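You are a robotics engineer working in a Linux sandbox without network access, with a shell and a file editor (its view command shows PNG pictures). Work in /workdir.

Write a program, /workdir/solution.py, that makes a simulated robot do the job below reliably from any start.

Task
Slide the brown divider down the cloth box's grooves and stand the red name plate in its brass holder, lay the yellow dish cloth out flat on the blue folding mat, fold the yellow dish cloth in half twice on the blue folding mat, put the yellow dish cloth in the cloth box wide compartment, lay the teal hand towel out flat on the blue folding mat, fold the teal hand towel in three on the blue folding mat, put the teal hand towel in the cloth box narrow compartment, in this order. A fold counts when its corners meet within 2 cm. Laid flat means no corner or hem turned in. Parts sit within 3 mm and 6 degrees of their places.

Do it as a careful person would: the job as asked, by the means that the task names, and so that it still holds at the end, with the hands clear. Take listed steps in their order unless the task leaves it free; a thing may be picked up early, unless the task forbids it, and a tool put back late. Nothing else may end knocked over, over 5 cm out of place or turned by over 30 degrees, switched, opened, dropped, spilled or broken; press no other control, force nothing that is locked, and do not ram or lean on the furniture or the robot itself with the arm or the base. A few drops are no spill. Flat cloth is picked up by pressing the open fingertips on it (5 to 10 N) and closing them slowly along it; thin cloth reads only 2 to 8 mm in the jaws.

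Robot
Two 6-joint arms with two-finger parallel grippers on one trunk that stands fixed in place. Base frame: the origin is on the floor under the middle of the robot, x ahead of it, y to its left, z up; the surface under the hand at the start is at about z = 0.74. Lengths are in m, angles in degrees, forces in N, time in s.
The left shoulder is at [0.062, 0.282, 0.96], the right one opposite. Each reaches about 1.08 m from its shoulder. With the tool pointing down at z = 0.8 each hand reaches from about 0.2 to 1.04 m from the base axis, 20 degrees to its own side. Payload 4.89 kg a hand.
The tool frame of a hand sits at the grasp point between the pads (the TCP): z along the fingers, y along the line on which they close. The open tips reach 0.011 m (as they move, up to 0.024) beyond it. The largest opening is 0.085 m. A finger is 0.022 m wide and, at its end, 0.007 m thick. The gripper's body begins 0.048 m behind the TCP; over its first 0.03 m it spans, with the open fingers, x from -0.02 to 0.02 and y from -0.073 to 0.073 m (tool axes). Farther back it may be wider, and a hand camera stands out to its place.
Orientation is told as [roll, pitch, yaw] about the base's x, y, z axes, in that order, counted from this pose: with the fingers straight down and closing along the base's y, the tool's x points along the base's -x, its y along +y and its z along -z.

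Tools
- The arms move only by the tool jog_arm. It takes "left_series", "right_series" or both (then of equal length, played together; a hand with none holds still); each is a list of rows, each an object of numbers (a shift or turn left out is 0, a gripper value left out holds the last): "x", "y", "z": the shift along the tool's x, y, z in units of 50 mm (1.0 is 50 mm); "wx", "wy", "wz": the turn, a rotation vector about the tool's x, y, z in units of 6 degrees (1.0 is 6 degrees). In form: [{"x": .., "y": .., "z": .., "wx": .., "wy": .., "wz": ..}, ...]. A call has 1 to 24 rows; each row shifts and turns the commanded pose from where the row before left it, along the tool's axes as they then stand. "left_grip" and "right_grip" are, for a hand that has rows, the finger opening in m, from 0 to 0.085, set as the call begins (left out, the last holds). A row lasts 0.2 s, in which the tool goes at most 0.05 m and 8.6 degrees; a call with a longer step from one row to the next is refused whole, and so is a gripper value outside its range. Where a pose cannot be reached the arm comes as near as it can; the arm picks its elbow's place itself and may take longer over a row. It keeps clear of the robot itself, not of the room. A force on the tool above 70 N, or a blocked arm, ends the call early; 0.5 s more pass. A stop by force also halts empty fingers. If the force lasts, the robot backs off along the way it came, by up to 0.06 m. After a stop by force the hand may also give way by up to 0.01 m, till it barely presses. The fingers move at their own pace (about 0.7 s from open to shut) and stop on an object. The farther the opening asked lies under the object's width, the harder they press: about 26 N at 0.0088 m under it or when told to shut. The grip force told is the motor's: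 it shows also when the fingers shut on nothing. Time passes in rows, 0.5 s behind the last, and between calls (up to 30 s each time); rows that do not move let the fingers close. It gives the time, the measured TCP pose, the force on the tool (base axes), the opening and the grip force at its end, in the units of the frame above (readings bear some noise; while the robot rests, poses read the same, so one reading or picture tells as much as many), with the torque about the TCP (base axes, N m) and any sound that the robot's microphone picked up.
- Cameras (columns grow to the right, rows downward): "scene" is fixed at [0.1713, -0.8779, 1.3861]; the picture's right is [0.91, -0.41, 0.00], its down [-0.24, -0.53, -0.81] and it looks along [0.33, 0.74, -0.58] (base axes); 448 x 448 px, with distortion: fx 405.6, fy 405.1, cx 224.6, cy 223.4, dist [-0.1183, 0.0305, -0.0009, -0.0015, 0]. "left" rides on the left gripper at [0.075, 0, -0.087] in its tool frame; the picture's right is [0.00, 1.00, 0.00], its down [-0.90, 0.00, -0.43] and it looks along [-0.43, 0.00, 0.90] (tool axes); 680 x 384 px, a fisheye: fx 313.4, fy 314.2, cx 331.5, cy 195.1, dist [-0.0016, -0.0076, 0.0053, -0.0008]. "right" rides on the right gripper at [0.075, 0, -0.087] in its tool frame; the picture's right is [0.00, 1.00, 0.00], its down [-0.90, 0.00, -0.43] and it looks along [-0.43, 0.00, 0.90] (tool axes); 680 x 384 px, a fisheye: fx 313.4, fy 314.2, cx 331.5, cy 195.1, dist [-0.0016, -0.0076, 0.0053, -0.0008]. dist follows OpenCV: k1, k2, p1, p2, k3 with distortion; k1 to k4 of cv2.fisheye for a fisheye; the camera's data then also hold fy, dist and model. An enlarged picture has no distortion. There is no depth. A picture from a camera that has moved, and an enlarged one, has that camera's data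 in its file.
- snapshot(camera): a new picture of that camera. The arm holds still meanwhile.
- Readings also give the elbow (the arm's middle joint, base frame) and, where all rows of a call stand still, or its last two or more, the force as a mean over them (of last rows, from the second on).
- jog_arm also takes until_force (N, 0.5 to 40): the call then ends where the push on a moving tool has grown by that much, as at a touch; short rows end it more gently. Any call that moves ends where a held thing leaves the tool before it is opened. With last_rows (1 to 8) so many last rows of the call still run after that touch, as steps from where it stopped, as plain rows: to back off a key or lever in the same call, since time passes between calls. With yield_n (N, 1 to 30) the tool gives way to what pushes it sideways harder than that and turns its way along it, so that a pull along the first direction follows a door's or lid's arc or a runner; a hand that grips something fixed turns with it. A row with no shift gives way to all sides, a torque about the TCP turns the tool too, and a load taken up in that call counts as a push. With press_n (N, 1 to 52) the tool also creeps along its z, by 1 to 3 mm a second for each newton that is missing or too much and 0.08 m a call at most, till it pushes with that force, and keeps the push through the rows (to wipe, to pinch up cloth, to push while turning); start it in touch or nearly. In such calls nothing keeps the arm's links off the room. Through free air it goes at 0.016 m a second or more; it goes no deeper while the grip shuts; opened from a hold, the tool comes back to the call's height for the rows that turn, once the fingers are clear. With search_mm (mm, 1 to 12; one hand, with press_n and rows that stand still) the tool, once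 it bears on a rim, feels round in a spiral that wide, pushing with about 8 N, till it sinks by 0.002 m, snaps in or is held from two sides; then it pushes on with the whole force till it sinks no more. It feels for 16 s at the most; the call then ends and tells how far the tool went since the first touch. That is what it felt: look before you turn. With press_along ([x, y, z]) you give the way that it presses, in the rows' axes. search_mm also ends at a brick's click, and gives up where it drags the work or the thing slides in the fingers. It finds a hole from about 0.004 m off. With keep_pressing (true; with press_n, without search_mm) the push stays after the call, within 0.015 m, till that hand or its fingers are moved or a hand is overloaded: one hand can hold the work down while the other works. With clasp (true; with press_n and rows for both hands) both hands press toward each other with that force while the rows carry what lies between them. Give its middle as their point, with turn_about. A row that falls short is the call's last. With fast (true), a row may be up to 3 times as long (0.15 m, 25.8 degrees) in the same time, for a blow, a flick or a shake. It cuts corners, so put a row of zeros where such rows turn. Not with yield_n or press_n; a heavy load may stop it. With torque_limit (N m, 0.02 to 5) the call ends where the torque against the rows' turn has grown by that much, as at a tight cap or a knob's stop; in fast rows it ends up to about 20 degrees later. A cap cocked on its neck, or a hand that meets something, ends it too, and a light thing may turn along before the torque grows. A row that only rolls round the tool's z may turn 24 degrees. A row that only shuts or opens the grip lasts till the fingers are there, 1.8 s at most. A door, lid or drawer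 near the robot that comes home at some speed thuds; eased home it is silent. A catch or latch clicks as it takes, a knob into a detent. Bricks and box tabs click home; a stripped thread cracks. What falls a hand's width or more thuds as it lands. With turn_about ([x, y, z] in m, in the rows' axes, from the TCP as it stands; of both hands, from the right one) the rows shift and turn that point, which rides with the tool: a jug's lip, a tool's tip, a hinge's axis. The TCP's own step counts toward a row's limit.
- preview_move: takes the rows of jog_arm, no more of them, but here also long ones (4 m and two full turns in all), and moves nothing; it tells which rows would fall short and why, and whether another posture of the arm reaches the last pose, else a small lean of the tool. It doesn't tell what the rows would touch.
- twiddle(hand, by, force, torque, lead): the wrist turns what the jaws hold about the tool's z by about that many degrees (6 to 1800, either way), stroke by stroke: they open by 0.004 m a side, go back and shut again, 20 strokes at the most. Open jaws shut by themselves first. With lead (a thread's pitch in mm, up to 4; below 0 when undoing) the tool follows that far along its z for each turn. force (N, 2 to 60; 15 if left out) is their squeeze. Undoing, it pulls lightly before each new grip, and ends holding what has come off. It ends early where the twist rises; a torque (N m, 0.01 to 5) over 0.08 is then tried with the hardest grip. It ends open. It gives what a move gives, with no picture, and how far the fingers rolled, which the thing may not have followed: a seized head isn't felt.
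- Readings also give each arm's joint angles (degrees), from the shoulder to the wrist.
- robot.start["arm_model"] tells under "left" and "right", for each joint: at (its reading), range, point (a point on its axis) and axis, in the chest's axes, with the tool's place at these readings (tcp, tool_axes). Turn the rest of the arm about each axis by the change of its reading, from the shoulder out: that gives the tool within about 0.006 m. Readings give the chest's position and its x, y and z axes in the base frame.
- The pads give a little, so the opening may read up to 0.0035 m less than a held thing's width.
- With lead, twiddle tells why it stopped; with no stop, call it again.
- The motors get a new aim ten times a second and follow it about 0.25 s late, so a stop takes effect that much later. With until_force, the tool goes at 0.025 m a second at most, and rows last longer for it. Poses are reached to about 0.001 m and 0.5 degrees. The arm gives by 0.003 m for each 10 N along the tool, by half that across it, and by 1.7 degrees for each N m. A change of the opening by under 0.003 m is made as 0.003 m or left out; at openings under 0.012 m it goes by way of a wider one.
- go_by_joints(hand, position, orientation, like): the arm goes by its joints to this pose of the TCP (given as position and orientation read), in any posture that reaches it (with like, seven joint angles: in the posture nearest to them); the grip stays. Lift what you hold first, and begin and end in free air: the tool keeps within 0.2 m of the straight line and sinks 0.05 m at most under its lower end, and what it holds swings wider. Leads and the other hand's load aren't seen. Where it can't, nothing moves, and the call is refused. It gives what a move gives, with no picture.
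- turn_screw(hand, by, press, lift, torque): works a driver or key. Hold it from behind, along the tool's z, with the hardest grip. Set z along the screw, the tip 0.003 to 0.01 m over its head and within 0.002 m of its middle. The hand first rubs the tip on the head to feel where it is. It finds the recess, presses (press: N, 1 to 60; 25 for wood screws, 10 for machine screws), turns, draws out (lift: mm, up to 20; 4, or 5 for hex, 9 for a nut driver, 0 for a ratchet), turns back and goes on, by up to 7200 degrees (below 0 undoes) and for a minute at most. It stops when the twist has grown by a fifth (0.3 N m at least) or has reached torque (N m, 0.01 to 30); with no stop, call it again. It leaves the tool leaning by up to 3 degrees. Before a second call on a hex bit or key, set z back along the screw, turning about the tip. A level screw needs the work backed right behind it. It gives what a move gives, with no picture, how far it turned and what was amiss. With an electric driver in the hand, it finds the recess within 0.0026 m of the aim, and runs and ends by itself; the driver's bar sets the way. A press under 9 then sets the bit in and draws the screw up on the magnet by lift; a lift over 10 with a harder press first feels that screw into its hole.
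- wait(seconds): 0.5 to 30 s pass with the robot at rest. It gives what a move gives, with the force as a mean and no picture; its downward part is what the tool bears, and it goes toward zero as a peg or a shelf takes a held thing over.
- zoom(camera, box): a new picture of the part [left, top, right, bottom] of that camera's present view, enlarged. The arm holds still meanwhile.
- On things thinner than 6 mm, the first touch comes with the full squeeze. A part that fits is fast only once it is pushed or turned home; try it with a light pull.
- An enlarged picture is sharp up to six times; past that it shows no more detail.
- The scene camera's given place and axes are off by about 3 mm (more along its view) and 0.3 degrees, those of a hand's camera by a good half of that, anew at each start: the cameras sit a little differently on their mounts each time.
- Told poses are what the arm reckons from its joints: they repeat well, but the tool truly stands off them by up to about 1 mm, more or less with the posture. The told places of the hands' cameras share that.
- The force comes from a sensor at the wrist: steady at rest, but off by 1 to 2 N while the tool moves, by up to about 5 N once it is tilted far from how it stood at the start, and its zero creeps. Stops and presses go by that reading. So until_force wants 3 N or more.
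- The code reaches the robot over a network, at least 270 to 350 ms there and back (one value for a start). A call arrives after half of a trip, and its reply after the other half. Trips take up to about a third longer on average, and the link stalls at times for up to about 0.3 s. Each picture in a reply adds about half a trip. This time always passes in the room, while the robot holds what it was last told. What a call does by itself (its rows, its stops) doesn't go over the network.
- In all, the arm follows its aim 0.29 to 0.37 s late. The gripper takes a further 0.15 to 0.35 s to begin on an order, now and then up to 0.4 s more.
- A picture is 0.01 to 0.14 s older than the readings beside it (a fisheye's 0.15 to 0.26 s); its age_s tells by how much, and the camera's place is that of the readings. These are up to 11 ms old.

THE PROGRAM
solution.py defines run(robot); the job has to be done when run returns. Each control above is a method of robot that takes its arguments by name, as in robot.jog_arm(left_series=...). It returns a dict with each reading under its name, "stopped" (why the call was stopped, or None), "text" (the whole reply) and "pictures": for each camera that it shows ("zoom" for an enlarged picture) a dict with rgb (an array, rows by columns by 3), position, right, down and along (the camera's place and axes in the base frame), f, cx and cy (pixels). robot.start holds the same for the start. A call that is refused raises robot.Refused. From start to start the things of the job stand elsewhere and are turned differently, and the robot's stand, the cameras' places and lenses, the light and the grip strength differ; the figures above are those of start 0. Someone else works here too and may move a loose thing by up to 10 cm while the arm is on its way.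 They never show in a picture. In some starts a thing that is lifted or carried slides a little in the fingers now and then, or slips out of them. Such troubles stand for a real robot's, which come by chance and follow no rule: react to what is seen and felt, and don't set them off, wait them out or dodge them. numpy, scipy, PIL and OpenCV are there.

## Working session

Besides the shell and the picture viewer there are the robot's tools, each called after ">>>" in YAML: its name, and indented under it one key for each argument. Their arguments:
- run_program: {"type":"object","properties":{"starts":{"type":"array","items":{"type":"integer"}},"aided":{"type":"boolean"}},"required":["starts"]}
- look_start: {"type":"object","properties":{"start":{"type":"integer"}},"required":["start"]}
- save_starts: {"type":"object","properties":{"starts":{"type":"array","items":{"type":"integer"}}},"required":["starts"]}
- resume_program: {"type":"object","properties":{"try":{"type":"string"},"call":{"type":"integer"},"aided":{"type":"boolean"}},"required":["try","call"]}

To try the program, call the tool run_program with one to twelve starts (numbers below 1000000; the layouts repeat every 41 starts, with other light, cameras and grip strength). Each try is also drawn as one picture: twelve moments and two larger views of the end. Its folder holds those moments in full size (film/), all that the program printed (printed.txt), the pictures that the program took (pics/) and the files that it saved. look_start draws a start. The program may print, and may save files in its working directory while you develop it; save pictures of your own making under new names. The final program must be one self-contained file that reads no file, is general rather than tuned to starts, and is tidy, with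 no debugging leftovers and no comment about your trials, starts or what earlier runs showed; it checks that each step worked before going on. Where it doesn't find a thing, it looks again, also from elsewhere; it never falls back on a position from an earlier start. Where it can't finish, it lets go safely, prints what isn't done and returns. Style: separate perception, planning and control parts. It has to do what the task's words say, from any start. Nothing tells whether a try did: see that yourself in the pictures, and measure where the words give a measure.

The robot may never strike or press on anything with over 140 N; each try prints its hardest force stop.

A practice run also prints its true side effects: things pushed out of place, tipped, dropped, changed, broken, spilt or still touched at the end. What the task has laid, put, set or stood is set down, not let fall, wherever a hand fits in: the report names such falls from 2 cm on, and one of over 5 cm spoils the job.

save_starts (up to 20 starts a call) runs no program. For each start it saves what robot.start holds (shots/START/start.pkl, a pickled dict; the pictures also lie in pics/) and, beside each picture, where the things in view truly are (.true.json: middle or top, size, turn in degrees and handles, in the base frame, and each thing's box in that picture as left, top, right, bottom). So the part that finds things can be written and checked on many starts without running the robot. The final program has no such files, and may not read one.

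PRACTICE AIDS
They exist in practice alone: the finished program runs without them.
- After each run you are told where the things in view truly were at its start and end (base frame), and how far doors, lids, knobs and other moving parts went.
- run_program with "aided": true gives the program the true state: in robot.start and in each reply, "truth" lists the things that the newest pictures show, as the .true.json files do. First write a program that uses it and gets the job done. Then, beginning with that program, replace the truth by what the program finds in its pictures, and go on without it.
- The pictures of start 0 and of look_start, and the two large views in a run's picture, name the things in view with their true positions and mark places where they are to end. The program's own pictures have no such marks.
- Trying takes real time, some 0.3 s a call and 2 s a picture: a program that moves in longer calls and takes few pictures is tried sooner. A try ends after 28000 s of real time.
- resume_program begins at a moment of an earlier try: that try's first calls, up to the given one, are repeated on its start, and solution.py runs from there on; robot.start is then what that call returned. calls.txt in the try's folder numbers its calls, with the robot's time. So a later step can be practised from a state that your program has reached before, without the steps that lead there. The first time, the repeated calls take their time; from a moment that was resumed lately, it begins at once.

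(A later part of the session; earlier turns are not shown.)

```bash
cd /workdir && cat src/20_plan_arm.py src/26_plan_cloth.py
```

```text
# =============================================================================
# Planning: reach, clearance and viewpoints
# =============================================================================

ARM_BASE = {"left": np.array([0.06, 0.42, 0.96]), "right": np.array([0.06, -0.42, 0.96])}
UPPER_ARM, FOREARM = 0.425, 0.392
WRIST_ACROSS, WRIST_AHEAD, WRIST_TO_TCP = 0.127, 0.100, 0.242
WRIST_RANGE, MOST_FIRST_LEAN = 171.0, 19.0
HAND_CLEARANCE, ROOM_CLEARANCE = 0.022, 0.003


def arm_plane(hand, pose):
    """The bearing of the arm's plane, and the distance and height of the forearm's end in it."""
    fingers = pose.axes[:, 2]
    wrist = pose.tip - (TIP_REACH + WRIST_TO_TCP) * fingers - ARM_BASE[hand]
    span = max(np.hypot(wrist[0], wrist[1]), 1.01 * WRIST_ACROSS)
    azimuth = bearing(wrist) + SIDE[hand] * np.degrees(np.arcsin(WRIST_ACROSS / span))
    ahead = unit([-fingers[2], fingers[:2] @ direction(azimuth)])
    return azimuth, np.array([np.sqrt(span ** 2 - WRIST_ACROSS ** 2), wrist[2]]) - WRIST_AHEAD * ahead


def spare_reach(hand, pose):
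    """How much farther the arm could stretch at this pose."""
    return UPPER_ARM + FOREARM - np.linalg.norm(arm_plane(hand, pose)[1])


def wrist_turn(hand, pose):
    """The angle of the arm's last joint at this pose."""
    azimuth, axes = arm_plane(hand, pose)[0], pose.axes
    ahead = np.cross(axes[:, 2], at_height(direction(azimuth + 90.0), 0.0))
    return wrap(bearing(-ahead @ axes), around=pose.yaw - azimuth)


def sideways(pose, way):
    """The part of a level vector along which the hand can lean with both fingertips staying level."""
    return direction(pose.yaw) * np.clip(2.0 * direction(pose.yaw) @ way, -1.0, 1.0)


def within_reach(hand, pose, spare=0.015, level=False):
    """The pose, leaning toward the shoulder as far as the arm needs."""
    home = unit((ARM_BASE[hand] - pose.tip)[:2])
    home = sideways(pose, home) if level else home
    for _ in range(50):
        if spare_reach(hand, pose) >= spare:
            break
        pose = replace(pose, lean=pose.lean + home)
    return pose


@dataclass
class Obstacle:
    footprint: Rect
    top: float


def hand_spheres(hand, pose):
    """Centres and radii of spheres that cover the fingers, gripper, camera, wrist and forearm."""
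    half = pose.opening / 2
    parts = [(0, 0, z, 0.041) for z in (-0.095, -0.135, -0.175, -0.22, -0.262)] + [(0.081, 0, -0.1, 0.03)]
    for side in (1, -1):
        parts += [(0, side * (half + 0.002), 0.015, 0.009), (0, side * (half + 0.004), -0.004, 0.012),
                  (0, side * (half + 0.02), -0.027, 0.016), (0, side * (0.046 + 0.2 * half), -0.061, 0.019)]
    parts = np.array(parts)
    azimuth, end = arm_plane(hand, pose)
    length = np.linalg.norm(end)
    along = (length ** 2 + UPPER_ARM ** 2 - FOREARM ** 2) / (2 * length)
    elbow = along * unit(end) + np.sqrt(max(UPPER_ARM ** 2 - along ** 2, 0.0)) * left_of(unit(end))
    elbow, end = (ARM_BASE[hand] + at_height(point[0] * direction(azimuth), point[1]) for point in (elbow, end))
    bend = end + at_height(WRIST_ACROSS * direction(azimuth - 90.0 * SIDE[hand]), 0.0)
    wrist = pose.tcp - WRIST_TO_TCP * pose.axes[:, 2]
    links = np.vstack([(wrist + bend) / 2, np.linspace(1.15 * bend - 0.15 * end, end, 3), np.linspace(end, elbow, 6)[1:]])
    return (np.vstack([pose.tcp + parts[:, :3] @ pose.axes.T, links]),
            np.r_[parts[:, 3], np.full(len(links) - 1, 0.043), 0.06])


def hand_gap(poses):
    """The free space between the two hands."""
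    if len(poses) < 2:
        return np.inf
    (first, first_radii), (second, second_radii) = (hand_spheres(h, p) for h, p in poses.items())
    return np.min(np.linalg.norm(first[:, None] - second, axis=2) - first_radii[:, None] - second_radii)


def room_gap(hand, pose, obstacles):
    """The free space between a hand and the nearest obstacle."""
    centres, radii = hand_spheres(hand, pose)
    gap = np.inf
    for obstacle in obstacles:
        outside = np.column_stack([np.abs(obstacle.footprint.local(centres)) - obstacle.footprint.size / 2,
                                   centres[:, 2] - obstacle.top])
        gap = min(gap, np.min(np.linalg.norm(outside.clip(0), axis=1) - radii))
    return gap


def ways_to_follow(hand, track, obstacles):
    """The track as the hand can follow it: with the camera on either side, where that is possible."""
    track = [within_reach(hand, pose, spare=0.008, level=pose.opening > 0.0) for pose in track]
    if any(spare_reach(hand, pose) < 0.0 for pose in track):
        return []
    wrist = np.array([wrist_turn(hand, pose) for pose in track])
    ways = [[replace(pose, yaw=pose.yaw + turn) for pose in track]
            for turn in np.arange(-540.0, 541.0, 180.0) if np.abs(wrist + turn).max() < WRIST_RANGE]
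    return [way for way in ways if all(room_gap(hand, pose, obstacles) >= ROOM_CLEARANCE for pose in way)]


def assign_hands(tracks, parking, obstacles):
    """Give each of one or two tracks of poses a hand, the wrists leaning apart as far as they must.

    Returns the waypoints, each {hand: Pose} in the tracks' order; or None if the hands have no room.
    """
    apart = [unit((first.tip - last.tip)[:2]) for first, last in zip(tracks[0], tracks[-1])]
    options = []
    for hands in (HANDS, HANDS[::-1]):
        if any(SIDE[hands[0]] * way[1] < -0.35 for way in apart):
            continue
        for lean in (0.0, 6.0, 12.0, 18.0) if len(tracks) == 2 else (0.0,):
            ways = [ways_to_follow(hand, [replace(p, lean=p.lean + lean * sideways(p, sign * a))
                                          for p, a in zip(track, apart)], obstacles)
                    for hand, track, sign in zip(hands, tracks, (1, -1))]
            for choice in product(*ways):
                path = [dict(zip(hands, poses)) for poses in zip(*choice)]
                gap = min(hand_gap({**parking, **poses}) for poses in path)
                tilts = [[distance(p.lean, q.lean) for p, q in zip(way, track)] for way, track in zip(choice, tracks)]
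                turn = sum(abs(way[0].yaw) for way in choice)
                if gap >= HAND_CLEARANCE and max(tilt[0] for tilt in tilts) <= MOST_FIRST_LEAN:
                    options.append((sum(3 * tilt[0] + max(tilt) for tilt in tilts) - 100 * min(gap, 0.06) - gap + turn / 200, path))
            if options and options[-1][0] < 4 * lean:
                break
    return min(options, key=lambda option: option[0])[1] if options else None


def route(starts, goals, clear, obstacles):
    """Waypoints from starts to goals, the fingertips above `clear` and the hands apart on the way."""
    def raised(poses, aside=(0.0, 0.0)):
        poses = {hand: pose.at(max(pose.tip[2], clear)) for hand, pose in poses.items()}
        for hand, way in zip(HANDS, aside):
            if way:
                poses[hand] = replace(poses[hand].shifted((0.0, SIDE[hand] * way)), lean=np.zeros(2))
        return {hand: within_reach(hand, pose, spare=0.004) for hand, pose in poses.items()}

    def margin(poses):
        return min(hand_gap(poses) - HAND_CLEARANCE, *(room_gap(h, p, obstacles) - 0.01 for h, p in poses.items()))

    enough = min(0.005, margin(raised(starts)) - 0.003, margin(raised(goals)) - 0.003)
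    options = []
    for aside in ((0.0, 0.0), (0.04, 0.04), (0.0, 0.12), (0.09, 0.09), (0.0, 0.24), (0.15, 0.15), (-0.06, 0.1)):
        stages = [raised(starts), raised(starts, aside), raised(goals, aside), raised(goals)]
        least = min(margin({hand: first[hand].toward(second[hand], share) for hand in HANDS})
                    for first, second, count in zip(stages, stages[1:], (3, 12, 3))
                    for share in np.linspace(0, 1, count))
        options.append((least, stages + [goals]))
        if least >= enough:
            break
    return max(options, key=lambda option: option[0])[1]


def viewpoint(eye, target, yaw=0.0):
    """The pose that puts the camera at `eye`, the target's row amid those clear of the fingers."""
    ahead = direction(yaw)
    sight = np.degrees(np.arctan2((target - eye)[:2] @ ahead, eye[2] - target[2]))
    pose = Pose(np.zeros(3), yaw, ahead * (CAMERA_TILT - 14.5 - sight))
    return replace(pose, tip=eye + pose.axes @ ([0.0, 0.0, TIP_REACH] - CAMERA_MOUNT))


def reachable_eye(hand, eye, target, obstacles):
    """The camera's place, drawn back toward the shoulder as far as the arm and the room ask."""
    back = at_height(unit((ARM_BASE[hand] - eye)[:2]), 0.0)
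    for _ in range(60):
        pose = viewpoint(eye, target)
        if spare_reach(hand, pose) >= 0.015 and room_gap(hand, replace(pose, opening=WIDE_OPEN), obstacles) > 0.0:
            break
        eye = eye + 0.01 * back
    return eye


def overhead_viewpoint(hand, target, height, obstacles, back=0.02):
    return viewpoint(reachable_eye(hand, target + [-back, 0.0, height], target, obstacles), target)


def stereo_viewpoints(hand, region, z, obstacles, spread):
    """Three camera places over a region, not in one line, as near to overhead as the arm reaches."""
    target = at_height((region.min(axis=0) + region.max(axis=0)) / 2, z)
    height = float(np.clip(1.32 * np.ptp(region[:, 0]), 0.27, 0.54))
    eye = reachable_eye(hand, target + [0.0, 0.0, height], target, obstacles)
    offsets = spread * height * np.array([[0, 0, 0], [-0.3, SIDE[hand], 0], [-1, 0.1 * SIDE[hand], 0]])
    return [viewpoint(reachable_eye(hand, eye + offset, target, obstacles), target) for offset in offsets]


def nearer_hand(xy):
    return "left" if xy[1] > 0.0 else "right"


def lookouts(likely, obstacles, height, back):
    """Hands and poses from which to search the table, beginning with the likely place."""
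    for xy in (likely, (0.62, 0.1), (0.62, -0.2), (0.62, -0.45), (0.85, -0.3), (0.85, 0.02), (0.6, 0.3), (0.48, 0.02)):
        yield nearer_hand(xy), overhead_viewpoint(nearer_hand(xy), at_height(xy, TABLE_Z), height, obstacles, back)


def calibration_poses(mat):
    """Both hands over the mat's sides, their cameras facing three ways in turn."""
    return [{hand: Pose(at_height(mat.world([-0.06, 0.17 * SIDE[hand]]), TABLE_Z + 0.21), yaw) for hand in HANDS}
            for yaw in (-90.0, 0.0, 90.0)]


def room_obstacles(mat):
    """The wall behind the table and the cupboard to its left."""
    return [Obstacle(Rect(mat.world(centre), np.array(size), 0.0), 2.0)
            for centre, size in (((0.6, 0.0), (0.4, 3.0)), ((0.3, 0.835), (0.8, 0.6)))]


def box_obstacles(box, parts):
    """The walls of the box and the parts that sit in it."""
    walls = [Rect(box.world(way * (box.size - BOX_WALL) / 2), np.where(way, BOX_WALL, box.size), box.yaw)
             for way in np.array([[1, 0], [-1, 0], [0, 1], [0, -1]])]
    return ([Obstacle(wall, BOX_RIM_Z) for wall in walls]
            + [Obstacle(Rect(part.seat(box).centre[:2], part.size[:2], box.yaw), BOX_FLOOR_Z + part.height) for part in parts])


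def parking_pose(hand, mat):
    return Pose(at_height(mat.world([-0.2, 0.3 * SIDE[hand]]), TABLE_Z + 0.26), 0.0)

# =============================================================================
# Planning: cloth
# =============================================================================

LAYER = 0.0013                        # thickness of one layer of cloth
PINCH_OPENING, CLASP_OPENING, GATHERED = 0.048, 0.046, 0.013
CORNER_BITE, CREASE_BITE = 0.035, 0.022
CORNER_INSET = FINGER_HALF_WIDTH + 0.005
CURL = 0.018                          # so much of a pinched hem stands up once it is let go
CLASPED = 0.011                       # so much of a clasped hem is in the jaws
LAYING_LEAN = 25.0
LEAST_PINCH_GAP = 0.10


@dataclass
class Pinch:
    """The fingertips gather a ridge of cloth at `point` as they shut along `across`.

    From an edge, the inner finger stays where it is and the outer one sweeps all layers up against it.
    """
    point: np.ndarray
    across: np.ndarray
    opening: float = PINCH_OPENING
    layers: int = 1
    from_edge: bool = False

    @classmethod
    def at_edge(cls, edge, inward, bite=CORNER_BITE, layers=1):
        return cls(edge + (bite - 0.005) * inward, inward, bite + 0.008, layers, from_edge=True)

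    @property
    def yaw(self):
        return bearing(self.across) + 90.0

    @property
    def poses(self):
        """The hand with open fingers and with shut ones."""
        shut = replace(self.held(self.point, self.layers * LAYER), opening=GATHERED)
        if not self.from_edge:
            return [replace(shut, opening=self.opening), shut]
        lean = -np.degrees(0.0007 * self.layers / self.opening) * self.across      # so that the outer fingertip reaches the mat
        opened = replace(shut.shifted((0.005 - self.opening / 2) * self.across), opening=self.opening, lean=lean)
        return [opened, replace(shut, lean=lean - 2.2 * self.across)]

    def touches(self, outline):
        """Whether an open finger would come down on what lies within the outline."""
        middle = self.poses[0].tip[:2]
        return outside(outline, [middle + way * (self.opening + FINGERTIP) / 2 * self.across for way in (1, -1)]).min() < 0.015

    def held(self, xy, height, turn=0.0, lean=(0.0, 0.0)):
        return Pose(at_height(xy, MAT_Z + height), self.yaw + turn, np.array(lean))


def vertex_pinch(vertex, toward):
    """A pinch at a vertex, across the leg that points most nearly toward a place."""
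    if not 68.0 < vertex.angle < 125.0:
        return Pinch.at_edge(vertex.point, vertex.inward)
    way = int(np.argmax([leg @ (toward - vertex.point) for leg in vertex.legs]))
    inset = CORNER_INSET + 0.01 * ramp(vertex.angle, 88.0, 68.0)
    return Pinch.at_edge(vertex.point + inset * vertex.legs[way], left_of(vertex.legs[way]) * (1, -1)[way])


def opening_pairs(cloth, shape):
    """Pairs of pinches by which the lifted cloth should fall more open, as (merit, pinches)."""
    options = []
    count = len(shape.outline)
    for vertex, way in product(shape.vertices, (1, -1)):
        steps = shape.edge_end(vertex, way)
        end = (vertex.index + way * steps) % count
        rim = shape.rim.take(vertex.index + way * np.arange(min(steps, 80)), mode="wrap")
        hem = vertex.cornerness * (0.4 + 0.6 * ramp(np.median(rim), 0.014, 0.006))
        length = distance(vertex.point, shape.outline[end])
        if length > cloth.side + 0.015:
            continue
        mates = [v for v in shape.vertices if abs(wrap(v.index - end, period=count)) < 8]
        if mates:
            merit = hem * (1.0 + 2.0 * ramp(length, 0.1, cloth.side) + mates[0].cornerness)
            mate = vertex_pinch(mates[0], vertex.point)
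        else:
            end = (end - way * 20) % count
            merit = hem * (1.0 + 2.0 * ramp(length - 0.02, 0.1, cloth.side))
            mate = Pinch.at_edge(shape.outline[end], shape.inward[end])
        options.append((merit, [vertex_pinch(vertex, shape.outline[end]), mate]))
    for first, second in combinations(shape.vertices, 2):
        length = distance(first.point, second.point)
        merit = sum(0.4 * v.cornerness + 0.15 * ramp(v.blunt, 0.005, 0.002) for v in (first, second))
        merit += 0.4 * ramp(length, 0.1, 0.3)
        if length < cloth.side + 0.015:
            merit += 1.2 * first.cornerness * second.cornerness
        options.append((merit, [vertex_pinch(first, second.point), vertex_pinch(second, first.point)]))
    return options


def hem_pairs(cloth, shape):
    """Pairs of pinches at the ends of each side of a cloth that lies mostly open, as (merit, pinches)."""
    corners = [min(shape.vertices, key=lambda v: distance(v.point, corner) - 0.03 * v.cornerness + 4 * v.blunt)
               for corner in shape.bounds.corners()]
    options = []
    for first, second in zip(corners, corners[1:] + corners[:1]):
        merit = 3.0 * ramp(distance(first.point, second.point), 0.7 * cloth.side, 0.97 * cloth.side)
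        merit += first.cornerness + second.cornerness + 0.3 * abs(unit(first.point - second.point)[1])
        options.append((merit, [vertex_pinch(first, second.point), vertex_pinch(second, first.point)]))
    return options


def triangle_pairs(cloth, shape):
    """For a cloth folded along a diagonal: an end of the fold, and the upper of the two corners opposite it."""
    first, second = max(combinations(shape.vertices, 2), key=lambda pair: distance(pair[0].point, pair[1].point))
    if distance(first.point, second.point) < 1.1 * cloth.side:
        return []
    options = []
    for apex, end in product(shape.vertices, (first, second)):
        if min(distance(apex.point, first.point), distance(apex.point, second.point)) > 0.6 * cloth.side:
            upper = Pinch(apex.point + (PINCH_OPENING / 2 + 0.016) * apex.inward, apex.inward, layers=2)
            options.append((4.5 * apex.cornerness, [upper, vertex_pinch(end, apex.point)]))
    return options


def lifting_options(cloth, shape, one_handed, keep_off):
    """Sets of one or two pinches to lift a cloth by and lay it down more open, the most promising first."""
    if shape.area > 0.66 * cloth.side ** 2:
        pairs = hem_pairs(cloth, shape)
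    else:
        pairs = opening_pairs(cloth, shape) + triangle_pairs(cloth, shape)
    options = [(merit, pinches) for merit, pinches in pairs
               if distance(pinches[0].point, pinches[1].point) >= LEAST_PINCH_GAP and not one_handed]
    options += [(0.5 * vertex.cornerness + 0.1 * ramp(vertex.blunt, 0.005, 0.002), [Pinch.at_edge(vertex.point, vertex.inward)])
                for vertex in shape.vertices]
    return [pinches for _, pinches in sorted(options, key=lambda option: -option[0])
            if keep_off is None or not any(pinch.touches(keep_off) for pinch in pinches)]


def vault(pose, xy, z, lean=(0.0, 0.0)):
    """From the pose to a place, over a hump that keeps the held cloth slack."""
    goal = Pose(at_height(xy, z), pose.yaw, pose.lean + lean)
    return [pose.toward(goal, share).shifted(z=0.3 * distance(pose.tip[:2], xy)) for share in (0.36, 0.64)] + [goal]


def uncurling_track(pose, way, goal, back=0.075):
    """Clasp the hem that stands up at the pose, take it back till it is bent the other way, and lay it on the goal."""
    clasp = [replace(pose, opening=CLASP_OPENING), replace(pose, opening=GATHERED)]
    bent = vault(pose, pose.tip[:2] - back * way, MAT_Z + 0.025, LAYING_LEAN * way)
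    return clasp + bent + vault(bent[-1], goal - CLASPED * way, pose.tip[2] + 0.005)


def landing_track(pose, way, onward=0.01, **uncurling):
    """Set a pinched hem down at the pose, then take the curl out of it and lay it that much farther on."""
    hem = pose.tip[:2] + CORNER_BITE * way
    return [pose] + uncurling_track(pose.shifted((CORNER_BITE - CURL - 0.002) * way, -0.001), way, hem + onward * way, **uncurling)


def dragging_track(cloth, pinch, site):
    """Let the cloth hang from one pinch, then draw it across the site with its hollow side up."""
    turn = wrap(site.yaw - 90.0 - bearing(pinch.across), period=180.0)
    way = direction(bearing(pinch.across) + turn)
    places = [(-0.19, 1.27 * cloth.side), (-0.19, 1.1 * cloth.side), (0.08, 0.03), (0.11, 0.005)]
    *drawn, last = (pinch.held(site.world([-0.03, 0.0]) + along * way, height, turn) for along, height in places)
    return pinch.poses + [pinch.held(pinch.point, 0.18)] + drawn + landing_track(last, way)


def hanging_tracks(cloth, pinches, site):
    """Lift the cloth by two pinches till it hangs over the site, the hands side by side."""
    line = pinches[0].point - pinches[1].point
    middle = pinches[1].point + line / 2
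    turn = wrap(site.yaw + 90.0 - bearing(line), period=180.0)
    height = cloth.side + 0.02
    tracks = []
    for pinch, sign in zip(pinches, (1, -1)):
        twist = turn + wrap(bearing(line) - pinch.yaw, period=180.0)
        track = pinch.poses
        for share, z in ((0.0, 0.08), (0.25, 0.2), (0.5, height), (0.75, height), (1.0, height)):
            xy = middle + share * (site.world([-0.03, 0.0]) - middle)
            xy = xy + sign * np.linalg.norm(line) / 2 * direction(bearing(line) + share * turn)
            track.append(pinch.held(xy, z, share * twist))
        tracks.append(track)
    return tracks


def laying_path(cloth, pinches, hanging, site):
    """From hanging taut between the hands, draw the cloth down onto the site, the way that turns it over."""
    line = pinches[0].point - pinches[1].point
    way = np.copysign(1.0, -line[1] * left_of(line) @ sum(pinch.across for pinch in pinches))
    gap = distance(hanging["left"].tip, hanging["right"].tip) - 0.003
    middle = max(0.0, gap / 2 - 0.135)
    end = cloth.side / 2 - CORNER_BITE - 0.005
    profile = [(end - cloth.side - 0.015, cloth.side), (end - cloth.side - 0.005, cloth.side - 0.05), (end - 0.03, 0.024), (end, 0.005)]
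    tracks = []
    for hand in HANDS:
        *drawn, last = (replace(hanging[hand], tip=at_height(site.world([way * x, middle + SIDE[hand] * gap / 2]), MAT_Z + z),
                                opening=0.0) for x, z in profile)
        tracks.append([within_reach(hand, pose, spare=0.008) for pose in drawn + landing_track(last, way * site.axes[0])])
    return [dict(zip(HANDS, poses)) for poses in zip(*tracks)]


def turned_in_flaps(cloth, shape):
    """Where a nearly flat cloth falls short of its square, as (how far, place on its outline, way out), corners first."""
    square = shape.sheet.full_square(cloth.side)
    border = np.concatenate([np.linspace(start, end, 6)[:-1] for start, end in zip(square, np.roll(square, -1, axis=0))])
    flaps = []
    for count, point in enumerate(border):
        index = np.linalg.norm(shape.outline - point, axis=1).argmin()
        crease, corner = shape.outline[index], count % 5 == 0
        length, way = distance(point, crease), unit(point - crease)
        if length < 0.006 or way @ shape.inward[index] > 0.0:
            continue
        if corner:
            crease = crease + left_of(way) * np.clip(left_of(way) @ (square.mean(axis=0) - crease) / 14, -0.01, 0.01)
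        flaps.append((length + corner, (length, crease, way)))
    return [flap for _, flap in sorted(flaps, key=lambda flap: -flap[0])]


def smoothing_track(length, crease, way):
    """Lay down a flap that stands up at the cloth's edge."""
    border = crease + length * way
    return uncurling_track(Pose(at_height(border - max(length, CURL) * way, MAT_Z + 0.004), bearing(way) + 90.0), way, border)


def flipping(shape, side, layers, short=0.0, onward=0.0, **uncurling):
    """Take a side by its corners and lay it over the cloth, so much short of the opposite side."""
    sheet, tracks = shape.sheet, []
    for sign in (-1, 1):
        hem, far = (sheet.edge(k, end * (sheet.lengths[k % 4] / 2 - CORNER_INSET)) for k, end in ((side, sign), (side + 2, -sign)))
        pinch, way = Pinch.at_edge(hem, sheet.inward(side), layers=layers), unit(far - hem)
        landing = far - (short + onward + CORNER_BITE) * way
        ground = max(layers * LAYER, shape.height_near(landing + CURL * way) - 0.003)
        *over, last = vault(pinch.held(pinch.point, layers * LAYER), landing, MAT_Z + ground + layers * LAYER + 0.0035)
        tracks.append(pinch.poses + over + landing_track(last, way, onward, **uncurling))
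    return tracks


def drawing_in(sheet, side, space):
    """Take a folded cloth by its crease, and draw it round and in over the box's wall, trailing behind the hand."""
    pinch = Pinch.at_edge(sheet.edge(side), sheet.inward(side), CREASE_BITE, 4)
    wall = space.size[1] / 2
    places = [(xy, 0.03) for xy in np.linspace(pinch.point, space.world([0.0, wall + 0.15]), 4)]
    places += [(space.world([0.0, y]), z) for y, z in ((wall + 0.09, 0.04), (wall + 0.03, 0.06), (wall - 0.03, 0.06),
                                                       (-0.055, 0.035), (-0.085, 0.02), (-0.082, 0.016))]
    track, tail = pinch.poses, pinch.point + 0.06 * pinch.across
    for xy, z in places:
        tail = xy + 0.06 * unit(tail - xy)
        track.append(pinch.held(xy, z, wrap(bearing(tail - xy) - bearing(pinch.across))))
    return [track]


def lifting_in(sheet, side, space):
    """Take a folded strip by the crease along a long side, lift it over the wall and lay it down."""
    offsets = (-0.07, 0.07)
    pinches = [Pinch.at_edge(sheet.edge(side, offset), sheet.inward(side), CREASE_BITE, 3) for offset in offsets]
    turn = wrap(space.yaw - bearing(pinches[0].across), period=180.0)
    way = -direction(bearing(pinches[0].across) + turn)
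    places = ((-0.035, 0.125), (-0.035, 0.062), (-0.005, 0.042), (0.012, 0.022))
    return [pinch.poses + [pinch.held(pinch.point + 0.02 * pinch.across, 0.125)]
            + [pinch.held(space.centre + offset * left_of(way) + x * way, z, turn) for x, z in places]
            for pinch, offset in zip(pinches, offsets)]


def unfolding_pinches(shape, loose_way):
    """Pinches of the top layer of a folded cloth, near its corners; first the one that lies farthest that way."""
    pinches = []
    for corner in sorted(shape.sheet.corners, key=lambda corner: -corner @ loose_way):
        inward = unit(shape.centre - corner)
        pinches.append(Pinch(corner + 0.06 * inward, inward, layers=4 + round((shape.z - MAT_Z) / LAYER)))
    return pinches


def clearing_tracks(shape, site, goal, keep_off):
    """Tracks that each take the edge of a cloth away from the site, to the goal; the most urgent first."""
    depth = site.overhang(shape.outline)
    pinches = [Pinch.at_edge(shape.outline[k], shape.inward[k]) for k in np.argsort(depth)[::25]]
    return [pinch.poses + [pinch.held(pinch.point, 0.1), pinch.held((pinch.point + goal) / 2, 0.15), pinch.held(goal, 0.012)]
            for pinch in pinches if not pinch.touches(keep_off)]
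```

```bash
cd /workdir && cat src/30_control.py src/32_cloth_hands.py
```

```text
# =============================================================================
# Control
# =============================================================================

ROW_SECONDS, ROW_SHIFT, ROW_TURN, ROWS_PER_CALL = 0.2, 0.05, 6.0, 24


class Rig:
    """The robot's calls, in terms of poses and pictures."""

    def __init__(self, robot):
        self.robot = robot
        self.readings = dict(robot.start)
        self.cast = {hand: np.zeros(2) for hand in HANDS}
        self.mount = {hand: np.zeros(6) for hand in HANDS}
        self.lens = {}
        self.parking = {hand: self.pose(hand) for hand in HANDS}
        self.obstacles = []

    def _call(self, control, **arguments):
        reply = getattr(self.robot, control)(**arguments)
        self.readings.update(reply)
        return reply

    def pose(self, hand):
        turn = Rotation.from_euler("xyz", self.readings[hand + "_orientation"], degrees=True)
        pose = Pose.from_tool(np.array(self.readings[hand + "_position"], float), turn.as_matrix() @ TOOL_DOWN)
        return replace(pose, yaw=wrap(pose.yaw, around=arm_plane(hand, pose)[0]), opening=self.opening(hand))

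    def opening(self, hand):
        return self.readings[hand + "_opening"]

    def force(self, hand):
        return np.array(self.readings[hand + "_ft_force"], float)

    def steady_torque(self, hand):
        self.hold([hand], rows=2)
        return np.array(self.readings[hand + "_ft_torque"], float)

    def snapshot(self, hand):
        self.lens[hand] = self._call("snapshot", camera=hand)["pictures"][hand]
        return Picture(self.lens[hand], self.cast[hand], self.mount[hand])

    def close_up(self, hand, points):
        """An enlarged picture of the part of the view that holds the points."""
        if hand not in self.lens:
            self.snapshot(hand)
        pose = self.pose(hand)
        cos, sin = direction(CAMERA_TILT)
        right, down, along = np.array([[0, 1, 0], [-cos, 0, -sin], [-sin, 0, cos]]) @ pose.axes.T
        camera = Picture({**self.lens[hand], "position": pose.tcp + pose.axes @ CAMERA_MOUNT,
                          "right": right, "down": down, "along": along})
        pixels = camera.project(points)
        size = np.array(camera.rgb.shape[1::-1])
        low = np.clip(np.floor(pixels.min(axis=0)), 0, size - 40)
        high = np.clip(np.ceil(pixels.max(axis=0)), low + 40, size)
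        reply = self._call("zoom", camera=hand, box=[int(v) for v in (*low, *high)])
        return Picture(reply["pictures"]["zoom"], self.cast[hand], self.mount[hand])

    @staticmethod
    def _rows(poses):
        rows = []
        for before, after in zip(poses, poses[1:]):
            shift = before.axes.T @ (after.tcp - before.tcp) / ROW_SHIFT
            turn = Rotation.from_matrix(before.axes.T @ after.axes).as_rotvec(degrees=True) / ROW_TURN
            rows.append(dict(zip(("x", "y", "z", "wx", "wy", "wz"), map(float, (*shift, *turn)))))
        return rows

    @staticmethod
    def _steps(start, waypoints, speed):
        """The waypoints cut into steps of one row each, all hands in time with each other."""
        steps = []
        for goal in waypoints:
            count = 0
            for hand in goal:
                turn = np.hypot(goal[hand].yaw - start[hand].yaw, distance(goal[hand].lean, start[hand].lean))
                way = max(distance(goal[hand].tip, start[hand].tip), distance(goal[hand].tcp, start[hand].tcp))
                count = max(count, int(np.ceil(way / (speed * ROW_SECONDS) - 0.02)), int(np.ceil(turn / 7.5 - 0.02)))
            steps += [{hand: start[hand].toward(goal[hand], k / count) for hand in goal} for k in range(1, count + 1)]
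            start = goal
        return steps or [start]

    def move(self, *waypoints, speed=0.23, grip=None, **options):
        """Go through waypoints, each {hand: Pose}. Tells why the robot stopped early, if it did."""
        hands = list(waypoints[0])
        setbacks = 0
        while waypoints:
            start = {hand: self.pose(hand) for hand in hands}
            steps = self._steps(start, waypoints, speed)
            now = steps[:ROWS_PER_CALL]
            series = {hand: self._rows([start[hand]] + [step[hand] for step in now]) for hand in hands}
            stopped = self._jog(series, grip, options)
            if stopped:
                return stopped
            done = len(now)
            if not options and self.miss(now[-1]) > 0.012:
                setbacks += 1
                if setbacks > 2:
                    return "the arm fell short"
                done = min(range(done), key=lambda k: self.miss(now[k]))
            waypoints = steps[done:]
        return None

    def miss(self, goals):
        return max((distance(self.pose(hand).tip, goal.tip) for hand, goal in goals.items()), default=0.0)

    def hold(self, hands, rows=1, grip=None, **options):
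        """Stand still for some rows, to work the fingers or to press."""
        return self._jog({hand: [{"z": 0.0}] * rows for hand in hands}, grip, options) if hands else None

    def _jog(self, series, grip, options):
        arguments = {hand + "_series": rows for hand, rows in series.items()}
        if grip is not None:
            grips = grip if isinstance(grip, dict) else dict.fromkeys(series, grip)
            arguments.update({hand + "_grip": float(opening) for hand, opening in grips.items()})
        return self._call("jog_arm", **arguments, **options)["stopped"]

    def shift(self, hands, xy=(0.0, 0.0), z=0.0, **options):
        return self.move({hand: self.pose(hand).shifted(xy, z) for hand in hands}, **options)

    def travel(self, goals, clear=TABLE_Z + 0.11, **options):
        """Go to the goals, parking a hand that has none. Tells whether the hands arrived."""
        starts = {hand: self.pose(hand) for hand in HANDS}
        if hand_gap(goals) < 0.5 * HAND_CLEARANCE:
            return False
        waypoints = route(starts, {**self.parking, **goals}, clear, self.obstacles)
        if "grip" in options and any(pose.tip[2] < TABLE_Z + 0.05 for pose in starts.values()):
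            self.move(waypoints.pop(0))
        self.move(*waypoints, **options)
        return self.miss(goals) < 0.006

    def touch_down(self, hand, goal, force):
        """Go slowly toward the goal till the hand bears on something. Tells how far short of the goal it stays."""
        way = unit(goal.tip - self.pose(hand).tip)
        self.move({hand: goal}, speed=0.02, until_force=force)
        return (goal.tip - self.pose(hand).tip) @ way




PINCH_FORCE, CREEP_FORCE = 7.0, 5.0
ONE_PLY, TWO_PLIES = 0.0008, 0.0018       # the least that these read in the jaws


class ClothHands:
    """Pinching, carrying and releasing cloth."""

    def __init__(self, rig):
        self.rig = rig

    def holding(self, hands, least=ONE_PLY):
        return all(least < self.rig.opening(hand) < GATHERED - 0.001 for hand in hands)

    def bear_down(self, hands, force):
        for rows in (5, 3, 3, 3):
            self.rig.hold(hands, rows=rows, press_n=force)
            if all(self.rig.force(hand)[2] > 0.6 * force for hand in hands):
                return

    def creep(self, poses, force, **options):
        """Go to the poses without ceasing to press on the cloth."""
        rig = self.rig
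        rig.move({hand: pose.at(rig.pose(hand).tip[2]) for hand, pose in poses.items()}, speed=0.02, press_n=force, **options)

    def gather(self, start, end, steps, force):
        """Work the pressing fingers from one pose and opening to the other."""
        for share in np.linspace(0.0, 1.0, steps + 1)[1:]:
            self.creep({hand: pose.toward(end[hand], share) for hand, pose in start.items()}, force,
                       grip={hand: pose.opening + share * (end[hand].opening - pose.opening) for hand, pose in start.items()})

    def shut(self, hands):
        if self.rig.hold(hands, grip=0.0):
            self.rig.shift(hands, z=0.002, grip=0.0)

    def pinch(self, opened, shut, least=ONE_PLY, dig=False):
        """Press the open fingers on the cloth and shut them slowly along it.

        Tells whether each hand holds at least that much; if not, the cloth is spread out again.
        With `dig`, a hand that stays empty beside a full one tries once more, farther in.
        """
        if not self.rig.travel({hand: pose.shifted(z=0.005) for hand, pose in opened.items()},
                               grip={hand: pose.opening for hand, pose in opened.items()}):
            return False
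        from_edge = any(distance(opened[hand].tip, shut[hand].tip) > 0.005 for hand in opened)
        force = CREEP_FORCE if from_edge else PINCH_FORCE
        self.bear_down(opened, force)
        self.gather(opened, shut, 4 if from_edge else 3, force)
        self.shut(opened)
        empty = [hand for hand in opened if not self.holding([hand])]
        if dig and len(empty) == 1 and len(opened) == 2:
            self.dig(empty[0], opened[empty[0]], shut[empty[0]])
        if self.holding(opened, least):
            return True
        self.gather(shut, opened, 2, CREEP_FORCE)
        return False

    def dig(self, hand, opened, shut):
        rig = self.rig
        deeper = unit((shut.tip - opened.tip)[:2])
        rig.move({hand: replace(shut.shifted(0.006 * deeper, 0.008), lean=shut.lean - (shut.lean @ deeper) * deeper)})
        rig.hold([hand], grip=PINCH_OPENING)
        self.bear_down([hand], PINCH_FORCE)
        rig.hold([hand], grip=GATHERED, press_n=PINCH_FORCE)
        self.shut([hand])

    def carry(self, path, speed=0.2):
        """Follow the path; tells whether the cloth is still held at its end."""
        stopped = self.rig.move(*path, speed=speed)
        return not stopped and self.holding(path[0])

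    def stretch(self, widest):
        """Draw the hands apart till the cloth between them is taut."""
        poses = {hand: self.rig.pose(hand) for hand in HANDS}
        line = (poses["left"].tip - poses["right"].tip)[:2]
        shift = unit(line) * max(widest - np.linalg.norm(line), 0.0) / 2
        self.rig.move({hand: pose.shifted(SIDE[hand] * shift) for hand, pose in poses.items()},
                      speed=0.025, until_force=3.0)
        return self.holding(HANDS)

    def release(self, hands, opening=0.03):
        self.rig.hold(hands, grip=opening)

    def lay(self, path, speed):
        """Carry the cloth along the path and let go where it opens the fingers or ends. Tells whether it got there."""
        carried = list(takewhile(lambda poses: not any(pose.opening for pose in poses.values()), path))
        if not self.carry(carried, speed):
            return False
        if len(carried) == len(path):
            self.release(path[0])
            return True
        doubled = [hand for hand in path[0] if self.holding([hand], TWO_PLIES)]
        self.release(doubled)
        self.uncurl(path[len(carried):], doubled)
        return True

    def uncurl(self, path, free, most=GATHERED):
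        """Shut the free hands' hovering fingers on a standing hem, take it along the path and slip off it."""
        rig, hands = self.rig, list(path[0])
        rig.move(path[0], speed=0.04, grip=dict.fromkeys(free, CLASP_OPENING))
        for opening in ((CLASP_OPENING + GATHERED) / 2, GATHERED):
            rig.hold(free, grip=opening)
        self.shut(free)
        if any(ONE_PLY < rig.opening(hand) < most for hand in hands):
            rig.move(*path[2:], speed=0.12)
        self.slip_off(hands, unit((path[-1][hands[0]].tip - path[-2][hands[0]].tip)[:2]))

    def slip_off(self, hands, way):
        self.release(hands, 0.016)
        self.rig.shift(hands, 0.02 * way, 0.012, speed=0.06)

    def put_down(self, mat):
        """Lay whatever a hand still holds down on the mat."""
        rig = self.rig
        hands = [hand for hand in HANDS if self.holding([hand])]
        if not hands:
            return
        middle = np.mean([rig.pose(hand).tip[:2] for hand in hands], axis=0)
        shift = mat.world(np.clip(mat.local(middle), -0.06, 0.06)) - middle
        rig.travel({hand: within_reach(hand, replace(rig.pose(hand).shifted(shift).at(MAT_Z + 0.02), lean=np.zeros(2)))
                    for hand in hands})
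        self.release(hands)
```

```bash
cd /workdir && cat src/40_bench.py src/42_job_cloth.py src/50_run.py
```

```text
# =============================================================================
# The job
# =============================================================================


class Bench:
    """What is known of the work place, and looking for things on it."""

    def __init__(self, rig):
        self.rig = rig
        self.mat = self.box = self.overview = None
        self.fitted = []

    def search(self, name, likely, spot, height=0.52, back=0.02):
        """Look from one place after another till `spot` finds the thing in a hand's picture."""
        for hand, pose in lookouts(likely, self.rig.obstacles, height, back):
            self.rig.travel({hand: pose})
            self.overview = self.rig.snapshot(hand)
            found = spot(self.overview)
            if found is not None:
                return found
        raise StepFailed(f"the {name} is not to be seen")

    def survey(self):
        """Find the mat and tune both hand cameras by its colour and its edges."""
        rig = self.rig
        self.mat = self.search("blue folding mat", (0.5, 0.0), spot_mat, height=0.56)
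        rig.parking = {hand: parking_pose(hand, self.mat) for hand in HANDS}
        rig.obstacles = room_obstacles(self.mat)
        pictures = {hand: [] for hand in HANDS}
        for poses in calibration_poses(self.mat):
            rig.travel(poses)
            for hand in HANDS:
                pictures[hand].append(rig.snapshot(hand))
        for hand in HANDS:
            rig.cast[hand] = colour_cast(pictures[hand][1], self.mat)
            balanced = [Picture(picture.data, rig.cast[hand]) for picture in pictures[hand]]
            rig.mount[hand], self.mat = mounting_error(balanced, self.mat)

    def find_box(self):
        rig = self.rig

        def measure(picture):
            rough = spot_box(picture, self.mat)
            if rough is None:
                return None
            rig.travel({FITTING_HAND: overhead_viewpoint(FITTING_HAND, at_height(rough.centre, TABLE_Z), 0.5, rig.obstacles)})
            return measure_box(rig.close_up(FITTING_HAND, at_height(rough.corners(0.03), BOX_RIM_Z)), rough)

        beside_mat = self.mat.world([0.0, -(MAT_SIZE[1] + BOX_SIZE[1]) / 2])
        self.box = self.search("cloth box", beside_mat if self.box is None else self.box.centre, measure)
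        rig.obstacles = room_obstacles(self.mat) + box_obstacles(self.box, self.fitted)
        return self.box

    def close_ups(self, hand, points, spread):
        """Enlarged pictures, from three sides, of what lies within the points."""
        pictures = []
        for view in stereo_viewpoints(hand, points[:, :2], points[:, 2].mean(), self.rig.obstacles, spread):
            self.rig.travel({hand: view})
            pictures.append(self.rig.close_up(hand, points))
        return pictures

    def find_part(self, part, likely):
        """Where a part stands or lies."""
        def measure(picture):
            rough = spot_part(part, picture, self.mat)
            if rough is None:
                return None
            region = Rect.around(rough).corners(0.035)
            hand = FITTING_HAND if self.mat.local(rough)[:, 1].mean() < 0.12 else OTHER[FITTING_HAND]
            points = np.vstack([at_height(region, TABLE_Z), at_height(region, TABLE_Z + 0.06)])
            return measure_part(part, self.close_ups(hand, points, 0.45), part.seat(self.box))

        return set_upright(self.search(part.name, likely, measure, height=0.42, back=0.2))

    def find_cloth(self, cloth, likely):
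        """How a cloth lies; measured anew if it reaches beyond the place where it was spotted."""
        def measure(picture):
            outline = spot_cloth(cloth, picture, self.mat, self.box)
            for _ in range(0 if outline is None else 3):
                region = Rect((outline.min(axis=0) + outline.max(axis=0)) / 2, np.ptp(outline, axis=0) + 0.04, 0.0)
                z = BOX_FLOOR_Z if self.box.overhang(region.centre) < 0.0 else MAT_Z
                pictures = self.close_ups(nearer_hand(region.centre), at_height(region.corners(), z + 0.005), 0.2)
                shape = measure_cloth(cloth, pictures, region.corners(0.03), z, self.box)
                if shape is None or region.overhang(shape.seen).max() < -0.005:
                    return shape
                outline = shape.seen
            return None

        return self.search(cloth.name, likely, measure)

FOLD_TOLERANCES = (0.02, 0.03)


class ClothJob:
    """Lays one cloth flat, folds it and stows it, looking at it after every move."""
    cloth = wide = stowing = parts = None

    def __init__(self, bench, waiting=None):
        self.bench, self.rig, self.mat, self.waiting = bench, bench.rig, bench.mat, waiting
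        self.hands = ClothHands(bench.rig)
        self.site = Rect(bench.mat.world([0.0, -0.018]), np.full(2, self.cloth.side), bench.mat.yaw)
        self.shape = self.neighbour = None
        self.crease_way = self.loose_way = self.site.axes[0]
        self.tolerance = 0.0

    def finish(self):
        self.look(self.mat.world([0.08, 0.25]))
        for attempt, self.tolerance in enumerate(FOLD_TOLERANCES):
            if attempt:
                self.unfold()
            self.flatten()
            if self.fold() and self.stow():
                return
        raise StepFailed(f"the {self.cloth.name} does not lie neatly folded in its compartment")

    def look(self, likely=None):
        bench = self.bench
        self.shape = bench.find_cloth(self.cloth, self.site.centre if likely is None else likely)
        self.neighbour = spot_cloth(self.waiting, bench.overview, self.mat, bench.box) if self.waiting else None

    def assign(self, tracks):
        return assign_hands(tracks, self.rig.parking, self.rig.obstacles)

    def handle(self, tracks, speed, **pinching):
        """Pinch the cloth, follow the tracks and let go. Tells whether that worked; None if out of reach."""
        path = self.assign(tracks)
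        if path is None:
            return None
        if self.hands.pinch(*path[:2], **pinching) and self.hands.lay(path[2:], speed):
            return True
        self.hands.put_down(self.mat)
        return False

    # Laying flat

    def flatten(self):
        tried, areas = [], [0.0, 0.0]
        for lifts in range(14):
            if self.lies_flat(0.008 if lifts < 6 else 0.013):
                return
            self.clear_site()
            areas.append(self.shape.area / self.cloth.side ** 2)
            stuck = areas[-1] < 0.55 and max(areas[-2:]) < areas[-3] + 0.03
            if stuck:
                areas = [0.0, 0.0]
            tried = self.lift_and_lay(tried, stuck)
            self.look()
            self.smooth()
        if not self.lies_flat(0.013):
            raise StepFailed(f"the {self.cloth.name} does not lie flat")

    def lies_flat(self, longest_flap):
        return (self.shape.area > 0.95 * self.cloth.side ** 2 and self.mat.overhang(self.shape.outline).max() < 0.004
                and all(length < longest_flap for length, _, _ in turned_in_flaps(self.cloth, self.shape)))

    def clear_site(self):
        """Move the cloth that waits its turn aside if it has got onto the site."""
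        if self.neighbour is None or self.site.overhang(self.neighbour).min() > 0.0:
            return
        shape = self.bench.find_cloth(self.waiting, self.neighbour.mean(axis=0))
        for track in clearing_tracks(shape, self.site, self.mat.world([0.15, 0.42]), self.shape.outline):
            if self.handle([track], 0.15) is not None:
                break
        self.look(self.shape.centre)

    def lift_and_lay(self, tried, one_handed):
        """Lift the cloth by the most promising pinches not yet tried, and lay it down again."""
        for pinches in lifting_options(self.cloth, self.shape, one_handed, self.neighbour):
            if any(len(old) == len(pinches) and all(min(distance(p.point, q.point) for q in old) < 0.015 for p in pinches)
                   for old in tried):
                continue
            laid = self.draw_out(pinches[0]) if len(pinches) == 1 else self.spread(pinches)
            if laid is not None:
                return [] if laid else tried + [pinches]
        raise StepFailed(f"the {self.cloth.name} offers no edge to take it by")

    def draw_out(self, pinch):
        return self.handle([dragging_track(self.cloth, pinch, self.site)], 0.2)

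    def spread(self, pinches):
        """Hang the cloth between both hands and lay it down turned over. Tells whether that worked; None if out of reach."""
        hands, path = self.hands, self.assign(hanging_tracks(self.cloth, pinches, self.site))
        if path is None:
            return None
        if hands.pinch(*path[:2], dig=True) and hands.carry(path[2:]) and hands.stretch(1.41 * self.cloth.side):
            laying = laying_path(self.cloth, pinches, {hand: self.rig.pose(hand) for hand in HANDS}, self.site)
            if hands.carry(laying[:1]) and hands.lay(laying[1:], 0.17):
                return True
        hands.put_down(self.mat)
        return False

    def smooth(self):
        """Lay down the corners and hems that stand up on a nearly flat cloth."""
        tried = []
        while len(tried) < 3 and self.shape.area > 0.9 * self.cloth.side ** 2 and not self.lies_flat(0.008):
            flaps = [flap for flap in turned_in_flaps(self.cloth, self.shape)
                     if flap[0] < 0.03 and all(distance(flap[1], place) > 0.07 for place in tried)
                     and np.linalg.norm(self.shape.sheet.corners - flap[1], axis=1).min() < 0.04]
            path = flaps and self.assign([smoothing_track(*flaps[0])])
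            if not path or not self.rig.travel(path[0], grip=CLASP_OPENING):
                return
            tried.append(flaps[0][1])
            self.hands.uncurl(path, list(path[0]), most=0.003)
            self.look()

    # Folding and stowing

    def fold(self):
        raise NotImplementedError

    def is_folded(self, parts):
        return fold_misfit(self.cloth, self.shape, parts) < self.tolerance

    def flip(self, facing, layers=1, **placing):
        """Lay the side that faces that way over the cloth."""
        self.handle(flipping(self.shape, self.shape.sheet.side_facing(facing), layers, **placing), 0.15)
        self.crease_way = facing
        self.look()

    def stow(self):
        """Tells whether the cloth ends folded in its compartment."""
        for _ in range(3):
            sheet, space = self.shape.sheet, compartment(self.bench.find_box(), self.wide)
            if self.handle(self.stowing(sheet, sheet.side_facing(self.crease_way), space), 0.1, least=TWO_PLIES):
                space = compartment(self.bench.find_box(), self.wide)
                self.look(space.centre)
                return self.is_folded(self.parts) and space.overhang(self.shape.outline).max() < 0.003
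            self.look()
            if not self.is_folded(self.parts):
                break
        return False

    def unfold(self):
        """Undo a poor fold by lifting the cloth by its top layer."""
        for turn in range(4):
            drawn = self.draw_out(unfolding_pinches(self.shape, self.loose_way)[turn])
            if drawn is not None:
                self.look(None if drawn else self.shape.centre)
            if drawn:
                return


class DishClothJob(ClothJob):
    cloth, wide, stowing, parts = DISH_CLOTH, True, staticmethod(drawing_in), (2, 2)

    def fold(self):
        """Tells whether the cloth ends folded in half twice."""
        ahead, left = self.site.axes
        self.loose_way = left - ahead
        for _ in range(2):
            if self.lies_flat(0.013):
                self.flip(-left)
        for _ in range(2):
            if self.is_folded((1, 2)):
                self.flip(ahead, layers=2)
        return self.is_folded(self.parts)


class HandTowelJob(ClothJob):
    cloth, wide, stowing, parts = HAND_TOWEL, False, staticmethod(lifting_in), (1, 3)

    def fold(self):
        """Tells whether the towel ends folded in three."""
        ahead = self.site.axes[0]
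        for _ in range(2):
            if self.lies_flat(0.013):
                self.flip(ahead, short=self.cloth.side / 3 + 0.007, onward=-0.01, back=0.12)
        for _ in range(2):
            if self.is_folded((1, 1.5)):
                self.flip(-ahead, short=0.002, onward=0.005, back=0.11)
        return self.is_folded(self.parts)

def withdraw(bench):
    """Set down whatever is still held, and take the hands clear."""
    if bench.mat is not None:
        ClothHands(bench.rig).put_down(bench.mat)
    bench.rig.travel({}, grip=WIDE_OPEN)


def run(robot):
    bench = Bench(Rig(robot))
    steps = [("sliding the brown divider down its grooves", lambda: PartJob(bench, DIVIDER).fit()),
             ("standing the red name plate in its holder", lambda: PartJob(bench, NAME_PLATE).fit()),
             ("folding and stowing the yellow dish cloth", lambda: DishClothJob(bench, waiting=HAND_TOWEL).finish()),
             ("folding and stowing the teal hand towel", lambda: HandTowelJob(bench).finish())]
    try:
        bench.survey()
        while steps:
            steps[0][1]()
            print("Done:", steps.pop(0)[0])
    except (StepFailed, robot.Refused) as trouble:
        print(f"Stopped: {trouble}. Not done: " + "; ".join(name for name, _ in steps))
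    try:
        withdraw(bench)
    except robot.Refused as trouble:
        print(f"The hands could not be taken clear: {trouble}")
```

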